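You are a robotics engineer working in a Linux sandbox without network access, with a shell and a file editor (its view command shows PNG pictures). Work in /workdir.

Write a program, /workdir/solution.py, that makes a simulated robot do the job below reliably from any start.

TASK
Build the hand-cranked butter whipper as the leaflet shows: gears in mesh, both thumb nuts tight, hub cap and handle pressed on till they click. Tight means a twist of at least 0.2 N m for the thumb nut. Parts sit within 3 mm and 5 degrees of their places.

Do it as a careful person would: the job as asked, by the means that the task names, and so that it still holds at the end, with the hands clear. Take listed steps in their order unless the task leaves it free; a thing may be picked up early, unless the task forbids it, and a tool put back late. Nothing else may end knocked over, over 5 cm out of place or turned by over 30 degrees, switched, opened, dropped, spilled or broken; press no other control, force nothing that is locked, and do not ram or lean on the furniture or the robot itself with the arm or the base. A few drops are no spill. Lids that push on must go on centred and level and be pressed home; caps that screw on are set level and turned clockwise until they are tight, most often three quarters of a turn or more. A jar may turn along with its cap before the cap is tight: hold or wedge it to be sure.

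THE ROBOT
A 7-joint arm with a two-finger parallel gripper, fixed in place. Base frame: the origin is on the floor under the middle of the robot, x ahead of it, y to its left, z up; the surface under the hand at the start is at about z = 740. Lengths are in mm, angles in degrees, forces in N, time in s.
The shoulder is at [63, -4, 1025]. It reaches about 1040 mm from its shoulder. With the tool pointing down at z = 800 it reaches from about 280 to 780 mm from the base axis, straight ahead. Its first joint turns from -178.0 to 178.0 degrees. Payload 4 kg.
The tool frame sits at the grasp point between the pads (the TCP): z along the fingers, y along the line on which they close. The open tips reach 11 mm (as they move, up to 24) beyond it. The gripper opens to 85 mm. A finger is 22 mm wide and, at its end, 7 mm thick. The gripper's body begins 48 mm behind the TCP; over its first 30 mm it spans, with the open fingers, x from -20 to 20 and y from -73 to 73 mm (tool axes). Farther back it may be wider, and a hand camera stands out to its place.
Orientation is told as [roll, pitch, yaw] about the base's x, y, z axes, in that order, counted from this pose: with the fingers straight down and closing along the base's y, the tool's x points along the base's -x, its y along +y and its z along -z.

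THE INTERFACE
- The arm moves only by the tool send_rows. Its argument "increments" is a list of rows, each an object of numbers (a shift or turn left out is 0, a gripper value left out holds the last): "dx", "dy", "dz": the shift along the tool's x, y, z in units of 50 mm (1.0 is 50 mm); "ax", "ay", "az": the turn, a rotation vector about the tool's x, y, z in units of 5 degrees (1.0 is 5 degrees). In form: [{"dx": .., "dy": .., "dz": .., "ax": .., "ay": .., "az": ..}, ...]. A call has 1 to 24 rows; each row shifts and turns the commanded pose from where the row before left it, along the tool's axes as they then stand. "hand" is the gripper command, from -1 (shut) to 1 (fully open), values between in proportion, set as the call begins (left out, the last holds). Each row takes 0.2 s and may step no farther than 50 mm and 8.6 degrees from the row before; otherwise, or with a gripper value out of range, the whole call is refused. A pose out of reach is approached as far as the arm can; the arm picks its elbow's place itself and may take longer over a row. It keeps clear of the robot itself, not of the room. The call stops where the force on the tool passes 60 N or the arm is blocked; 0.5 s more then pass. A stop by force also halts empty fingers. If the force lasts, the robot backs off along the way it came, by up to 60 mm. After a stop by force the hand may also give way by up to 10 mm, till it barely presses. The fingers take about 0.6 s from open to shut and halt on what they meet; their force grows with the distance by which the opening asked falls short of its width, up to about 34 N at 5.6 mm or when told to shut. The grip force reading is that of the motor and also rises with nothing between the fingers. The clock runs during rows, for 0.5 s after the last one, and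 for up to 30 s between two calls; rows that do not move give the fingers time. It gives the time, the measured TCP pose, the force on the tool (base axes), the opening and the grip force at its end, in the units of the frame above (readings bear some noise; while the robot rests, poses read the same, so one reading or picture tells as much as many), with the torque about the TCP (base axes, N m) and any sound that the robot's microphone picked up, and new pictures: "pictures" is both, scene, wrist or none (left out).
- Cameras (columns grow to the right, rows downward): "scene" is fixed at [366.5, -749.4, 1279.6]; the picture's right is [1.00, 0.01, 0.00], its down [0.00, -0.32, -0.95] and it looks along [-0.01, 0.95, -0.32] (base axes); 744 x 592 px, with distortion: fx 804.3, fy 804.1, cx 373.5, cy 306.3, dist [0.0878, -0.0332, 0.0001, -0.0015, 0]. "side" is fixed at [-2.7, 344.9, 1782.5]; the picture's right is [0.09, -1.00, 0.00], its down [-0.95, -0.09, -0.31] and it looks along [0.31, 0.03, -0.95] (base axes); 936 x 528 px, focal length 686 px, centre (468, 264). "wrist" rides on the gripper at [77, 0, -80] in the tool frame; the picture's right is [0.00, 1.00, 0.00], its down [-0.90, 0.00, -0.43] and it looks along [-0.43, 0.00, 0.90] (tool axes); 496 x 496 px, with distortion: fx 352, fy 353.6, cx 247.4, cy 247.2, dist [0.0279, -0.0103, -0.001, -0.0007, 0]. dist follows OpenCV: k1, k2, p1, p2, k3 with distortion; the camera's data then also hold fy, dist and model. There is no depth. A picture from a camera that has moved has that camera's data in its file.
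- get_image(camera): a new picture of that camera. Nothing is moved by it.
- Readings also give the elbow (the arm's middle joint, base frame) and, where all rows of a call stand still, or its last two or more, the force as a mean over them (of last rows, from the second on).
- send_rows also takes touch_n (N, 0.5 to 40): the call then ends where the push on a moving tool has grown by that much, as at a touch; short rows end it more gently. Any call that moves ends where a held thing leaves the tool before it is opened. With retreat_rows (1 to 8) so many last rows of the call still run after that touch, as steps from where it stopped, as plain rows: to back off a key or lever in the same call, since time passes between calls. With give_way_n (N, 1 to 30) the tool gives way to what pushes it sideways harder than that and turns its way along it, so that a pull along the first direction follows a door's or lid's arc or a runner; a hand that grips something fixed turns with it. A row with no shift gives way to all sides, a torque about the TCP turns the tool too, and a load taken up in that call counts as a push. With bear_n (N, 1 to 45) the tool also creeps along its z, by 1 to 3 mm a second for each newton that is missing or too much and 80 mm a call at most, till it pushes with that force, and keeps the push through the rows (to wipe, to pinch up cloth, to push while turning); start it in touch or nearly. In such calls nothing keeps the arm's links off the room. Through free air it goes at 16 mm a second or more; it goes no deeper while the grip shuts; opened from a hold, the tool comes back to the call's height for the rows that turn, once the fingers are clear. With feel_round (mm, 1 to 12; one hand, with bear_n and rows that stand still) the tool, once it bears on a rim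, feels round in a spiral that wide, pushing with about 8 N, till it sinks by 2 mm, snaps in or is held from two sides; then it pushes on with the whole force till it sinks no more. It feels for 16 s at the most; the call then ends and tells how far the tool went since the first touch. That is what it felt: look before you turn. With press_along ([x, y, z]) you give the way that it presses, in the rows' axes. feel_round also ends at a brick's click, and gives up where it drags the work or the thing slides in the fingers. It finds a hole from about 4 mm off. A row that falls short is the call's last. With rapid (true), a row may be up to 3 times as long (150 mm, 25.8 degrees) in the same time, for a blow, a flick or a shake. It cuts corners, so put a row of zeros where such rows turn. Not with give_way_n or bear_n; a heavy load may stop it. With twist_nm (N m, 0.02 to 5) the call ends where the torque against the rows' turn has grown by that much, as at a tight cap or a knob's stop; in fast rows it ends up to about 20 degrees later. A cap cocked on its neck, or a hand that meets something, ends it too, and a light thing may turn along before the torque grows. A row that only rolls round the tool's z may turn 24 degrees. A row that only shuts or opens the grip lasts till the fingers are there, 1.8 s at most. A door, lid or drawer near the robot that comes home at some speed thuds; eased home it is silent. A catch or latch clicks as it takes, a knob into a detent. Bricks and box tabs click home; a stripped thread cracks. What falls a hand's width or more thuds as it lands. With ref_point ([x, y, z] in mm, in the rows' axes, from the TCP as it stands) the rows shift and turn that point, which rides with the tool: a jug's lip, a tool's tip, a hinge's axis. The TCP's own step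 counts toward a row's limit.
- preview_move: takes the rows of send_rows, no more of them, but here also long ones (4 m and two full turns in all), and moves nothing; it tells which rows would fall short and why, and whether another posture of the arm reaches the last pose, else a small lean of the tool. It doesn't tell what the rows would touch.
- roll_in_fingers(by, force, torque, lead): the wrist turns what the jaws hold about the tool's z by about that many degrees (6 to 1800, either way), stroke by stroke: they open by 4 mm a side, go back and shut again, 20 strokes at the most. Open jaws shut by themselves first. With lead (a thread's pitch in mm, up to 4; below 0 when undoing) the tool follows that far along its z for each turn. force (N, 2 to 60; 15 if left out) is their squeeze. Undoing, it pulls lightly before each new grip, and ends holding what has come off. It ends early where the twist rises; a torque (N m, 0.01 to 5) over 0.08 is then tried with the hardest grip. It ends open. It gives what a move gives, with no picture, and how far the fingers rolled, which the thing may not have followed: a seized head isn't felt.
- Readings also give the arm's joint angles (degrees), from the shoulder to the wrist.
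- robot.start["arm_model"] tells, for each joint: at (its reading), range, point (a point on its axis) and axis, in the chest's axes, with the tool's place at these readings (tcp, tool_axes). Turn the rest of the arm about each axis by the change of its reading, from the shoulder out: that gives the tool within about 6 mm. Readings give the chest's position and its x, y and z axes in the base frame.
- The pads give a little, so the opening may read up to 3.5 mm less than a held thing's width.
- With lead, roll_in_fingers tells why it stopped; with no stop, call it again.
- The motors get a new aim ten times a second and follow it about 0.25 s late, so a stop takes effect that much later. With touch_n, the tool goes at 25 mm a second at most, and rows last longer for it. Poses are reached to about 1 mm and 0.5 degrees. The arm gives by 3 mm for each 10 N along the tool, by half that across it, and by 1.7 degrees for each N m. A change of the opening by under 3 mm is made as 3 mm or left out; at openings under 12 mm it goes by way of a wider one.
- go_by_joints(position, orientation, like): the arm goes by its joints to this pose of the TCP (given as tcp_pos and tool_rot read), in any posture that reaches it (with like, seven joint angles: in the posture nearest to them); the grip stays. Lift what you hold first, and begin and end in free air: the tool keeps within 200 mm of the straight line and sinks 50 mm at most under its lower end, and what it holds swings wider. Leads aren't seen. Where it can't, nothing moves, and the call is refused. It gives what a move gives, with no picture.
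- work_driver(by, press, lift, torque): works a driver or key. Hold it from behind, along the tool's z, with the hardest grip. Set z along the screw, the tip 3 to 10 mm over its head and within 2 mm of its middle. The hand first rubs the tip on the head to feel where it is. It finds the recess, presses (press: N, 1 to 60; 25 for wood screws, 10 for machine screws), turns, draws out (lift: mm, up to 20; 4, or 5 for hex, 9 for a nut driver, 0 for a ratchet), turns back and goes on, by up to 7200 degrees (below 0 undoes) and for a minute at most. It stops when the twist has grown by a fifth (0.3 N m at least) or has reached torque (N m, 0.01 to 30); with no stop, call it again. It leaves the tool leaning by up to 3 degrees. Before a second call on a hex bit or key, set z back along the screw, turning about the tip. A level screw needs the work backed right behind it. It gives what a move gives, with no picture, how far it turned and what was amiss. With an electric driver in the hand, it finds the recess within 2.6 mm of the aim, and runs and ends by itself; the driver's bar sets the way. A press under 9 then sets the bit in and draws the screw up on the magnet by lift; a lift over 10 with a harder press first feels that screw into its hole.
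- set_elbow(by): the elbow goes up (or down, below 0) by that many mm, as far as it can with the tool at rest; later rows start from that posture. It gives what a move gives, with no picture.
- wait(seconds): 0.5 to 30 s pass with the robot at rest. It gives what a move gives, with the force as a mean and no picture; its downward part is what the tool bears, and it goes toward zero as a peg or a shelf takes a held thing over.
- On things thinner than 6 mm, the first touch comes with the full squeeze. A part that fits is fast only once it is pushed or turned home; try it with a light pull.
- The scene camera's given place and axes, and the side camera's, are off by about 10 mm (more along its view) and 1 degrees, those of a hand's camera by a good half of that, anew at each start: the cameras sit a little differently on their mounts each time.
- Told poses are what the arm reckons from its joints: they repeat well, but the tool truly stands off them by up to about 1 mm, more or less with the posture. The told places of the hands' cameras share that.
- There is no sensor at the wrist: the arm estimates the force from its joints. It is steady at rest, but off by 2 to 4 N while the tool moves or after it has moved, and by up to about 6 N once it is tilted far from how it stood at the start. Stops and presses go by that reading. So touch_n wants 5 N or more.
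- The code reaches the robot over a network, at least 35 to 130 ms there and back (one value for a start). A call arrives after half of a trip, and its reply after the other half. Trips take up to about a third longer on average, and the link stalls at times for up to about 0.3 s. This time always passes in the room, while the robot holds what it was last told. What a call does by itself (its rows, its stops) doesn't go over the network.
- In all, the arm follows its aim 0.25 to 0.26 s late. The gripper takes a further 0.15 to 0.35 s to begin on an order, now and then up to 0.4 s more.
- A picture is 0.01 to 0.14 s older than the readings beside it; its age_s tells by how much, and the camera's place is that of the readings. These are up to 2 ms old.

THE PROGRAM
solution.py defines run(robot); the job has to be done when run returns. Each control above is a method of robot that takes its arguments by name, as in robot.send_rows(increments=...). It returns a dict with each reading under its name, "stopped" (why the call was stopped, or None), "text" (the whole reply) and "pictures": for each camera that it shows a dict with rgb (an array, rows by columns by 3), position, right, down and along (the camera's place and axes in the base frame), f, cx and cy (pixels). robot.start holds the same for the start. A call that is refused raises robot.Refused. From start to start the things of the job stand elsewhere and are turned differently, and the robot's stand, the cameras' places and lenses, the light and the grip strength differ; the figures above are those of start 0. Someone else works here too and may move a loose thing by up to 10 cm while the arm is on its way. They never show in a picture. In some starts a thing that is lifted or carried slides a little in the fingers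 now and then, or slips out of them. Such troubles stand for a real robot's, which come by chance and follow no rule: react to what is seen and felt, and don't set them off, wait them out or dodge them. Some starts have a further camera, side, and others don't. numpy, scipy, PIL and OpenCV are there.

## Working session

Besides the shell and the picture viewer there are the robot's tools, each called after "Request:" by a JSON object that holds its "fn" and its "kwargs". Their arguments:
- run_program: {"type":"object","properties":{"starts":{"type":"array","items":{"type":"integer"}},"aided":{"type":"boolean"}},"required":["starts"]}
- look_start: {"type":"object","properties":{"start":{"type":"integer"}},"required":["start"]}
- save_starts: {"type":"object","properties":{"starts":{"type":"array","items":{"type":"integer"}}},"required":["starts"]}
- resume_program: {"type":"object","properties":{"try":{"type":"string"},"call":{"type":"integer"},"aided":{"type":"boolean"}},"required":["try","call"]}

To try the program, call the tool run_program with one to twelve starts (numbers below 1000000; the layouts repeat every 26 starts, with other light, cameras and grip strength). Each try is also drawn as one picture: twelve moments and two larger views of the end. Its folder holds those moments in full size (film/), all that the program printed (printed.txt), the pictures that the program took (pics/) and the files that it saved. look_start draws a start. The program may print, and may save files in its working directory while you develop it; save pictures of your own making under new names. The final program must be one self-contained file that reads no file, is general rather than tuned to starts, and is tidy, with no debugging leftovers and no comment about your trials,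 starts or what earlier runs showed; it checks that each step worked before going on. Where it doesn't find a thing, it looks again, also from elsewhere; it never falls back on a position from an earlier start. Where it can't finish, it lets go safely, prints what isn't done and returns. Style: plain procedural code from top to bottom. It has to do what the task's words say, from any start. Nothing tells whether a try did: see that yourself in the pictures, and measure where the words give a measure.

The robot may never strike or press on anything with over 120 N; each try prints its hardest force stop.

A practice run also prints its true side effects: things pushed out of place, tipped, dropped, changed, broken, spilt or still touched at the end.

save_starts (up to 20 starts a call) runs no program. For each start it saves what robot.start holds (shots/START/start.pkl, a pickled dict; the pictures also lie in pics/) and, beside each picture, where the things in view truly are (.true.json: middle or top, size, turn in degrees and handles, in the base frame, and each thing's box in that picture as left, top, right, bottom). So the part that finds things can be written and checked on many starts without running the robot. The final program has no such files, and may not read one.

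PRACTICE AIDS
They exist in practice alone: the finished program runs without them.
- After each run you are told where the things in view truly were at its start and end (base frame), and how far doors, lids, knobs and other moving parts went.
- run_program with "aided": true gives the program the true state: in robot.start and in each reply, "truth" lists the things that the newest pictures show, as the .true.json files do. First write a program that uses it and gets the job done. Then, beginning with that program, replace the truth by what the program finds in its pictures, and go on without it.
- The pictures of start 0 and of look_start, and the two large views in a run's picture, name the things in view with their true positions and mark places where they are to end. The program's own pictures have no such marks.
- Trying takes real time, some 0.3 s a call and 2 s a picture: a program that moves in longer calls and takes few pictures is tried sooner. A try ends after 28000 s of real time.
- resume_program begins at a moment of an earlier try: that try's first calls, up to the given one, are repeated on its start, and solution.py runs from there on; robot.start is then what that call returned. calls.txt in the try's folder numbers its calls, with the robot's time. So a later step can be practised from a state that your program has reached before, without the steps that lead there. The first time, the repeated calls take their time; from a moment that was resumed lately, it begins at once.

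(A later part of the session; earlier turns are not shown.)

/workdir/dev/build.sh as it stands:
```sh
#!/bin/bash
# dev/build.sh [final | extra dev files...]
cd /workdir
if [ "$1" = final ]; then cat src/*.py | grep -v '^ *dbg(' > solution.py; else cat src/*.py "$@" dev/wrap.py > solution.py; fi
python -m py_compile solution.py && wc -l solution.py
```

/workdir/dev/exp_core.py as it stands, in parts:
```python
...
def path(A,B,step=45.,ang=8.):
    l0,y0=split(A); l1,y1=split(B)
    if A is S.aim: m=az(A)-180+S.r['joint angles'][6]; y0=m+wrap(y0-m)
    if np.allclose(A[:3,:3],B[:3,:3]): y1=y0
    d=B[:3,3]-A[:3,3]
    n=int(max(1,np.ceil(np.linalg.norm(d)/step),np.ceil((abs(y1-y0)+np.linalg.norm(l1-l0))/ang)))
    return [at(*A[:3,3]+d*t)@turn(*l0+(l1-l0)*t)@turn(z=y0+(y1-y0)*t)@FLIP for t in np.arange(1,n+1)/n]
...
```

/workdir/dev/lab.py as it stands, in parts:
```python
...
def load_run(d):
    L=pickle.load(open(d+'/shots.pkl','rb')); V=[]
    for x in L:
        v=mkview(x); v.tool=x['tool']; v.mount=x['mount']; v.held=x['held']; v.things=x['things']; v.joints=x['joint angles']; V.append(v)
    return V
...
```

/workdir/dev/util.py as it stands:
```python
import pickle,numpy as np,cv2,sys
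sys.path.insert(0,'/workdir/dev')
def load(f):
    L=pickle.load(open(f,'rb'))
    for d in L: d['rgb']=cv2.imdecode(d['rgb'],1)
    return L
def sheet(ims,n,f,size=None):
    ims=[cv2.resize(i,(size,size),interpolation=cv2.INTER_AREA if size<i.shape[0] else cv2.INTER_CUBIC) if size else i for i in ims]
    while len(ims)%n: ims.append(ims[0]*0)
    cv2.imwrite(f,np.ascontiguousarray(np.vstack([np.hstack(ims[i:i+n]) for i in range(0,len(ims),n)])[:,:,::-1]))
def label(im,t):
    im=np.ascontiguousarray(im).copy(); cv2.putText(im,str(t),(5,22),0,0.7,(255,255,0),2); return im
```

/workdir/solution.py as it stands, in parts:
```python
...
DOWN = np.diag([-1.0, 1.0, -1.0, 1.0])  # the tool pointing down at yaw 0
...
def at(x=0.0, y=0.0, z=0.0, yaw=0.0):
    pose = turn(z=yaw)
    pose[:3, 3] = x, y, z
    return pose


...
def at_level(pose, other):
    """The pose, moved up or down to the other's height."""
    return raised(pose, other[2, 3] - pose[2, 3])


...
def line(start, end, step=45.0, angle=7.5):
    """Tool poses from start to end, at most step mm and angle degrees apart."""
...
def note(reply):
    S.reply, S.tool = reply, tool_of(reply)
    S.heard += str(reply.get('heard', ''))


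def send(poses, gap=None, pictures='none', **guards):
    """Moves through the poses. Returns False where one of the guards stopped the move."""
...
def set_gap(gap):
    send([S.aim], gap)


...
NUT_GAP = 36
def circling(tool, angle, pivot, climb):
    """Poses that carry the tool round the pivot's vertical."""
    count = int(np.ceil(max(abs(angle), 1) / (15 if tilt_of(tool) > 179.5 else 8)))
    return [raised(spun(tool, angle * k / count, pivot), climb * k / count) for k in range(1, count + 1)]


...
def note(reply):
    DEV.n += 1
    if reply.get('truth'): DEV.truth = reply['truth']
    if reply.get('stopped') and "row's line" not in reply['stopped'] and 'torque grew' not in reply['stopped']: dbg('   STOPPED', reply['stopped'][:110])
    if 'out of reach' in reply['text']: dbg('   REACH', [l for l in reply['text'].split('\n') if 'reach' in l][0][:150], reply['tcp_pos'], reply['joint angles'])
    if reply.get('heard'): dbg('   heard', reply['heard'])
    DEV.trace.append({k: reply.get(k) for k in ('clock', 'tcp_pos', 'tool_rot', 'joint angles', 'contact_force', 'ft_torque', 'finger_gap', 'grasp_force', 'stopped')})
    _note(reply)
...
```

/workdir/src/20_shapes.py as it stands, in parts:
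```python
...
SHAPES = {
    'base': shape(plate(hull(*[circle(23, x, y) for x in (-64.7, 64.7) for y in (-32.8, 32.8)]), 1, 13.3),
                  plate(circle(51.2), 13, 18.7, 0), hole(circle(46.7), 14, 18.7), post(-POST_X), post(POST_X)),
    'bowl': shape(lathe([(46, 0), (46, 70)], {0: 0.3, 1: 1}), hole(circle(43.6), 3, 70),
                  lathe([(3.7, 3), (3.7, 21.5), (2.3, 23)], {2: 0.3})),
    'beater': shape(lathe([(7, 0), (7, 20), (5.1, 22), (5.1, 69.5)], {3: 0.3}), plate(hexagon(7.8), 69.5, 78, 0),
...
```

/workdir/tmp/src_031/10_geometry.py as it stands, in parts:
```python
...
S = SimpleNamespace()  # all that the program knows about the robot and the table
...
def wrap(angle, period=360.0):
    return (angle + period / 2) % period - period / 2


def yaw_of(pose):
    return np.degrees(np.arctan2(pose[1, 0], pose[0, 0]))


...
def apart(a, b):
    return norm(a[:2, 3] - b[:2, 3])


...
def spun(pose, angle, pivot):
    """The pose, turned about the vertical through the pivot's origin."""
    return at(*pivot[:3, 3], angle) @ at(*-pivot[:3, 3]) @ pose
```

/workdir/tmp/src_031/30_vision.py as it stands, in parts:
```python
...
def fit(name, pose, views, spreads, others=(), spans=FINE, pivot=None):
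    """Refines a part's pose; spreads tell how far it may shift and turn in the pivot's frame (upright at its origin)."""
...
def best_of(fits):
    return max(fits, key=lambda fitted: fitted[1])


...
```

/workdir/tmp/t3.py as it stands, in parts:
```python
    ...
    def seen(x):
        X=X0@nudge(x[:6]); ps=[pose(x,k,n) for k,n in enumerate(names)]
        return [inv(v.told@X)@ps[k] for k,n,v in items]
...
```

```bash
cd /workdir && cat > tmp/c2.py <<'EOF'
exec(open('/workdir/dev/lab.py').read())
for r in sys.argv[1:]:
    V=load_run(r); S.mount=V[-1].mount; print(r)
    for i,v in enumerate(V[:-3]):
        T={t['name']:t for t in v.truth or []}; w=V[i+1]
        c=[p for n,p,b in w.things if n=='crank' and b]
        if c and 'crank arm' in T and v.tool[2,3]>890 and apart(v.tool,c[0])<110:
            oth=[(SHAPES[m],p) for m,p,b in w.things if m not in('crank','leaflet') and b]
            if v.held: oth.append((SHAPES[v.held[0]],v.tool@v.held[1]))
            F=[fit('crank',spun(c[0],a,c[0]),[v],[.1,.1,0,0,0,3],oth) for a in (-9,-6,-3,0,3,6,9)]
            b=best_of(F); print('  ',i,v.held[0] if v.held else '', 'best err %.1f'%wrap(yaw_of(b[0])-T['crank arm']['yaw']),' '.join('%.0f:%.2f'%(wrap(yaw_of(p)-T['crank arm']['yaw']),s) for p,s in F))
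EOF
python tmp/c2.py runs/032_start{123,111,118} | awk '/^runs/{n=0} {n++; if(n<=11) print}'
cat > tmp/n1.py <<'EOF'
import sys,pickle,re
for r in sys.argv[1:]:
    T=pickle.load(open(r+'/trace.pkl','rb')); log=open(r+'/log.txt').read(); out=[]
    for n in map(int,re.findall(r'(\d+)   nut down',log)):
        k=max(i for i in range(n-8,n+1) if T[i]['finger_gap']<29)
        out.append(f"before {T[k-1]['ft_torque'][2]:.2f} twisted {T[k]['ft_torque'][2]:.2f} opened {T[k+1]['ft_torque'][2]:.2f} grip {T[k]['grasp_force']}")
    print(r[-3:],' | '.join(out))
EOF
python tmp/n1.py runs/032_*
```

```text
runs/032_start123
   81  best err -0.4 -6:0.35 -0:0.63 -0:0.62 4:0.39 5:0.41 8:0.39 10:0.31
   85 cap best err -0.6 -7:0.25 -1:0.65 -1:0.65 -1:0.65 5:0.30 8:0.29 12:0.27
   86  best err -0.0 -0:0.63 0:0.63 0:0.63 6:0.34 8:0.33 9:0.31 15:0.25
   87  best err 0.2 0:0.56 0:0.56 0:0.56 6:0.30 9:0.30 10:0.28 15:0.21
   91 handle best err -1.7 -2:0.48 -2:0.48 2:0.39 5:0.32 10:0.25 12:0.24 17:0.21
   92 handle best err -1.5 -1:0.42 2:0.38 5:0.35 7:0.32 10:0.29 12:0.29 17:0.26
   93 handle best err -1.2 -1:0.52 2:0.50 3:0.50 7:0.44 10:0.38 12:0.37 14:0.31
   94 handle best err -0.8 -1:0.42 -1:0.43 3:0.38 6:0.36 11:0.31 12:0.30 16:0.26
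   96  best err 0.4 0:0.59 0:0.59 0:0.59 8:0.31 9:0.28 10:0.29 15:0.21
   100 handle best err -1.3 -1:0.53 -1:0.52 2:0.50 5:0.42 10:0.31 12:0.30 12:0.30
runs/032_start111
   85  best err 0.0 -6:0.47 -5:0.50 -5:0.49 -0:0.67 0:0.67 5:0.36 9:0.34
   89 cap best err -0.5 -8:0.31 -6:0.31 -1:0.60 -1:0.60 0:0.45 5:0.23 9:0.23
   90  best err 0.3 -7:0.37 -7:0.38 0:0.60 0:0.60 0:0.60 5:0.26 9:0.25
   91  best err -0.6 -8:0.45 -8:0.45 -1:0.68 -1:0.68 -1:0.67 5:0.30 8:0.30
   95 handle best err -0.1 -9:0.14 -7:0.14 -0:0.73 -0:0.73 -0:0.72 7:0.21 9:0.23
   96  best err -0.1 -7:0.52 -7:0.52 -0:0.64 -0:0.64 -0:0.64 0:0.60 7:0.35
runs/032_start118
   80  best err -0.3 -7:0.45 -4:0.54 -4:0.53 -0:0.69 1:0.55 3:0.51 8:0.42
   84 cap best err -0.1 -9:0.44 -6:0.43 -3:0.51 -0:0.77 2:0.56 6:0.57 9:0.56
   85  best err 0.0 -8:0.29 -3:0.39 -2:0.39 0:0.62 2:0.36 4:0.36 9:0.28
   86  best err -0.3 -8:0.22 -3:0.34 -3:0.34 -0:0.48 3:0.32 4:0.33 7:0.24
   90 handle best err 6.3 -11:0.35 -6:0.33 -1:0.41 0:0.42 2:0.37 6:0.43 8:0.38
   91  best err 0.2 -4:0.43 -3:0.43 -3:0.43 0:0.52 3:0.40 4:0.39 8:0.23
106 before -0.01 twisted 0.33 opened 0.02 grip 40.8 | before 0.12 twisted 0.29 opened 0.07 grip 41.0
108 before -0.09 twisted 0.08 opened 0.00 grip 37.6 | before 0.00 twisted 0.18 opened -0.13 grip 38.0
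111 before 0.01 twisted 0.25 opened 0.13 grip 25.7 | before 0.11 twisted 0.38 opened 0.07 grip 26.3
116 before -0.14 twisted 0.45 opened 0.01 grip 40.3 | before 0.15 twisted 0.31 opened 0.01 grip 41.1
117 before -0.08 twisted -0.17 opened -0.16 grip 32.7 | before -0.20 twisted 0.30 opened -0.11 grip 32.6
118 before -0.06 twisted 0.12 opened -0.11 grip 25.5 | before -0.19 twisted -0.09 opened -0.12 grip 25.9
123 before 0.14 twisted 0.15 opened 0.13 grip 39.2 | before 0.14 twisted 0.13 opened -0.06 grip 38.5
127 before 0.06 twisted 0.40 opened -0.04 grip 43.9 | before -0.15 twisted 0.14 opened 0.01 grip 44.0
```

```bash
cd /workdir && head -5 runs/032_start118/calls.txt | cut -c1-200; cat > tmp/n2.py <<'EOF'
import sys,pickle,re,os,numpy as np
for r in sys.argv[1:]:
    L=pickle.load(open(r+'/shots.pkl','rb')); log=open(r+'/log.txt').read()
    g=max(t['grasp_force'] for t in pickle.load(open(r+'/trace.pkl','rb')) if 26<t['finger_gap']<27.6) if os.path.exists(r+'/trace.pkl') else 0
    seq={}
    for d in L:
        T=d['truth'] or []
        base=[t for t in T if t['name']=='whipper base']
        if d['held'] or not base: continue
        for t in T:
            if t['name']=='thumb nut' and t['centre'][2]>860:
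                key=next((k for k in seq if np.hypot(k[0]-t['centre'][0],k[1]-t['centre'][1])<8),tuple(t['centre'][:2]))
                seq.setdefault(key,[]).append((t['centre'][2],t['yaw'],base[0]['yaw']))
    out=[]
    for k,s in seq.items():
        a,b=s[0],s[-1]; out.append(f"z {a[0]:.0f}->{b[0]:.0f} turned {((a[1]-a[2])-(b[1]-b[2]))%360:4.0f} end-rel {(b[1]-b[2])%360:4.0f}")
    print(r[5:],g,' | '.join(out),re.findall(r'nut down \d (\d+)',log))
EOF
python tmp/n2.py runs/032_* runs/031_*; for s in 118 111 127; do grep "stroke " runs/032_start$s/log.txt | grep -v plan | awk '{printf "%s%d ", ($3=="True"?"S":""), $4} END{print ""}'; done; ls dev; grep -l "twist\|torque" runs/0[12]*/printed.txt | head -20
```

```text
1 4.2 s send_rows
2 5.8 s send_rows
3 7.4 s send_rows
4 9.0 s send_rows
5 10.7 s send_rows
032_start106 41.6 z 876->868 turned   30 end-rel  228 | z 876->868 turned   30 end-rel  232 ['2295', '2223']
032_start108 38.5 z 876->868 turned   27 end-rel  211 | z 876->868 turned   29 end-rel  262 ['2274', '2227']
032_start111 26.4 z 876->868 turned   22 end-rel   75 | z 876->868 turned   22 end-rel  205 ['2237', '2245']
032_start116 41.4 z 876->868 turned   30 end-rel   44 | z 876->868 turned   29 end-rel  355 ['2234', '2303']
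032_start117 33.5 z 876->868 turned   25 end-rel  260 | z 876->868 turned   25 end-rel  135 ['2382', '2333']
032_start118 26.4 z 876->868 turned   20 end-rel  304 | z 876->868 turned   20 end-rel  250 ['2396', '2231']
032_start123 39.5 z 876->868 turned   28 end-rel   68 | z 876->868 turned   31 end-rel  270 ['2242', '2308']
032_start127 44.7 z 876->868 turned   33 end-rel  280 | z 876->868 turned   32 end-rel  255 ['2244', '2231']
031_start100 0 z 876->868 turned   22 end-rel   57 | z 876->868 turned   24 end-rel  239 ['2266', '2233']
031_start102 0 z 876->868 turned   19 end-rel  306 | z 876->868 turned   21 end-rel   90 ['2459', '2428']
031_start103 0 z 876->868 turned   22 end-rel   56 | z 876->868 turned   21 end-rel    2 ['2389', '2284']
031_start79 0 z 876->868 turned   22 end-rel  150 | z 876->868 turned   23 end-rel  280 ['2246', '2580']
031_start83 0 z 876->868 turned   20 end-rel  277 | z 876->868 turned   21 end-rel  163 ['2314', '2712']
031_start87 0 z 876->868 turned   19 end-rel  143 | z 876->868 turned   19 end-rel   97 ['2261', '2446']
031_start89 0 z 876->868 turned   20 end-rel  164 | z 876->868 turned   18 end-rel   43 ['2458', '2232']
031_start90 0 z 876->868 turned   29 end-rel   45 | z 876->868 turned   32 end-rel  295 ['2249', '2295']
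120 120 120 119 120 119 S103 119 120 119 119 120 S48 S41 S46 S19 120 S72 119 119 119 S40 S24 S20 180 180 180 180 180 179 180 180 180 180 180 179 S11 S17 
180 180 180 180 180 180 180 179 180 180 180 S172 S16 S7 180 179 179 180 180 180 179 179 179 179 180 179 S36 S9 
179 180 180 179 180 179 180 180 180 180 S168 179 S26 S8 180 179 179 179 179 179 180 179 179 179 179 179 S28 S3 
base0.py
build.sh
collect.py
ed.py
end.py
exp1.py
exp2.py
exp_core.py
lab.py
meas.py
ov.py
plot.py
resume.sh
show.py
sift_cal.py
tt.py
util.py
wrap.py
x_end.py
x_reach.py
x_survey.py
x_track.py
runs/011_start0/printed.txt
runs/015_start0/printed.txt
runs/016_start0/printed.txt
runs/017_start0/printed.txt
runs/020_start0/printed.txt
runs/021_start0/printed.txt
```

```bash
cd /workdir
grep -n "nut down" -B5 runs/031_start102/log.txt | head -8 | cut -c1-150; sed -n 200,213p runs/031_start102/calls.txt; cat dev/resume.sh; grep -h -i "twist\|torque" runs/01[157]_start0/printed.txt | head -12 | cut -c1-300
cat > dev/x_torque.py <<'EOF'


def run(robot):
    np.set_printoptions(precision=2, suppress=True)
    S.robot, S.held, S.heard, S.shunned = robot, None, '', []
    note(robot.start); home = S.aim = at(*S.tool[:3, 3], yaw_of(S.tool @ DOWN)) @ DOWN
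    print('gap', S.reply['finger_gap'], 'grip', S.reply['grasp_force'], 'joints', S.reply['joint angles'])
    def nut():
        r = robot.get_image(camera='scene'); T = r.get('truth') or []
        return [(t['name'][:7], t['yaw']) for t in T if t['name'] == 'whipper base' or t['name'] == 'thumb nut' and t['centre'][2] > 850]
    def back():
        set_gap(NUT_GAP); S.aim = at_level(S.aim, S.tool); send(line(S.aim, home, 5, 8))
    print('nut', nut())
    log = open('x.txt', 'w'); level = {'slip': 0.3, 'free': 0.1}; seen = {'slip': [], 'free': []}
    for k in range(44):
        for mode in level:
            set_gap(0 if mode == 'slip' else NUT_GAP)
            ok = send(circling(S.aim, -45, home, 0), twist_nm=float(level[mode]))
            print(mode, round(level[mode], 3), ok, S.reply['ft_torque'][2], S.reply['grasp_force'], S.reply['stopped'], file=log, flush=True)
            seen[mode].append(level[mode]); level[mode] = max(0.02, level[mode] + (-1 if ok else 1) * (0.03 if k < 6 else 0.015))
            back()
    print({m: round(float(np.mean(v[6:])), 3) for m, v in seen.items()}, 'nut', nut())
EOF
cat src/*.py dev/x_torque.py > solution.py
```

```text
132-188   stroke True 22.87 2187.77 z [ 0.1 -0.1 -1. ] [-1.4, 0.1, 0.0] -0.11 25.9 490.5
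133-192   stroke True 148.47 2356.24 z [-0.4 -1.6 -0.8] [-2.6, -0.1, 0.6] -0.11 26.2 498.9
134-196   stroke True 26.77 2403.01 z [ 0.5 -1.  -0.2] [-0.8, -1.7, 2.0] 0.11 26.2 506.1
135-200   stroke True 16.47 2439.49 z [-0.4  0.3  0.4] [-0.7, -0.9, 1.5] -0.17 26.2 510.7
136-207   whipper 70 0.65 [ 0.7 -0.2  0. ] -0.14
137:207   nut down 2 2459.49 [ 0.1 -0.3  0.7]
--
163-274   stroke False 180.13 2187.56 z [ 0.7 -1.5 -1.7] [0.6, -4.6, 0.3] -0.04 26.9 669.4
200 510.7 s send_rows
201 511.6 s send_rows
202 512.8 s send_rows
203 513.9 s send_rows
204 515.1 s send_rows
205 516.6 s send_rows
206 518.1 s send_rows
207 520.9 s send_rows
208 524.7 s send_rows
209 525.8 s send_rows
210 528.5 s send_rows
211 529.5 s send_rows
212 530.8 s send_rows
213 532.2 s send_rows
#!/bin/bash
# dev/resume.sh RUN CALL [LAST_STEP]: dev build that goes on from the saved state
cd /workdir; dev/build.sh >/dev/null
python - "$@" >> solution.py <<'P'
import sys,base64,zlib
b=base64.b64encode(zlib.compress(open(f'runs/{sys.argv[1]}/state_{sys.argv[2]}.pkl','rb').read())).decode()
print(f'''
import base64, zlib
_k, _state = pickle.loads(zlib.decompress(base64.b64decode("{b}")))
STEPS[:] = STEPS[_k:{int(sys.argv[3])+1 if len(sys.argv)>3 else ''}]
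def take_normal_posture(): DEV.n = {sys.argv[2]}
def survey_table(): vars(S).update(_state)
''')
P
python -m py_compile solution.py && echo ok
14 clock: 36.7 | tcp_pos: [341.9, 517.1, 825.8] | tool_rot: [-0.7, 1.0, -128.5] | contact_force: [-2.0, 2.2, 5.6] | mean force: [-1.3, -0.92, 7.13] | ft_torque: [0.5, -0.17, -0.13] | finger_gap: 3.1 | grasp_force: 29.8 | joint angles: [68.8, 49.1, 15.2, 73.7, -14.3, 57.9, 0.2] | elbow: [180.0, 296.0
17 clock: 55.2 | tcp_pos: [342.5, 520.1, 825.7] | tool_rot: [0.2, -0.2, -125.5] | contact_force: [-3.7, 1.6, 7.4] | mean force: [-1.42, -0.11, 7.04] | ft_torque: [0.11, -0.07, -0.09] | finger_gap: 3.1 | grasp_force: 29.9 | joint angles: [68.3, 50.3, 13.7, 71.0, -11.9, 60.3, 1.0] | elbow: [185.0, 299
169 tcp_pos: [261.9, 493.5, 890.2] | tool_rot: [-0.8, 0.7, 139.7] | mean force: [-0.72, -0.24, 0.16] | ft_torque: [0.09, -0.19, -0.08] | finger_gap: 40.3 | joint angles: [76.4, 38.0, 14.1, 82.7, -9.0, 59.8, -101.0] | fingers rolled: 396.0 | strokes: 4 | stopped: the twist at the wrist rose to the to
172 tcp_pos: [261.7, 493.6, 890.1] | tool_rot: [-0.9, 0.5, 136.1] | ft_torque: [0.17, -0.14, 0.02] | finger_gap: 26.4 | joint angles: [76.9, 38.0, 15.0, 82.8, -9.7, 59.8, -104.1] | stopped in row 3: the torque grew by the amount asked; the commanded pose is now the measured one
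ft_torque: [0.16, -0.04, -0.05]
```

```bash
cd /workdir && cat dev/x_torque.py && wc -l src/*.py && ls runs | tail -30
```

```text
def run(robot):
    np.set_printoptions(precision=2, suppress=True)
    S.robot, S.held, S.heard, S.shunned = robot, None, '', []
    note(robot.start); home = S.aim = at(*S.tool[:3, 3], yaw_of(S.tool @ DOWN)) @ DOWN
    print('gap', S.reply['finger_gap'], 'grip', S.reply['grasp_force'], 'joints', S.reply['joint angles'])
    def nut():
        r = robot.get_image(camera='scene'); T = r.get('truth') or []
        return [(t['name'][:7], t['yaw']) for t in T if t['name'] == 'whipper base' or t['name'] == 'thumb nut' and t['centre'][2] > 850]
    def back():
        set_gap(NUT_GAP); S.aim = at_level(S.aim, S.tool); send(line(S.aim, home, 5, 8))
    print('nut', nut())
    log = open('x.txt', 'w'); level = {'slip': 0.3, 'free': 0.1}; seen = {'slip': [], 'free': []}
    for k in range(44):
        for mode in level:
            set_gap(0 if mode == 'slip' else NUT_GAP)
            ok = send(circling(S.aim, -45, home, 0), twist_nm=float(level[mode]))
            print(mode, round(level[mode], 3), ok, S.reply['ft_torque'][2], S.reply['grasp_force'], S.reply['stopped'], file=log, flush=True)
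            seen[mode].append(level[mode]); level[mode] = max(0.02, level[mode] + (-1 if ok else 1) * (0.03 if k < 6 else 0.015))
            back()
    print({m: round(float(np.mean(v[6:])), 3) for m, v in seen.items()}, 'nut', nut())
  102 src/10_geometry.py
  196 src/20_shapes.py
  189 src/30_vision.py
  247 src/40_finding.py
  171 src/50_motion.py
  126 src/60_planning.py
   91 src/70_survey.py
  148 src/80_taking.py
  297 src/85_setting.py
 1567 total
023_start44
023_start45
024_start0
025_start0
026_start0
027_start0
028_start0
029_start0
030_start63
030_start64
030_start73
030_start74
030_start76
030_start77
031_start100
031_start102
031_start103
031_start79
031_start83
031_start87
031_start89
031_start90
032_start106
032_start108
032_start111
032_start116
032_start117
032_start118
032_start123
032_start127
```

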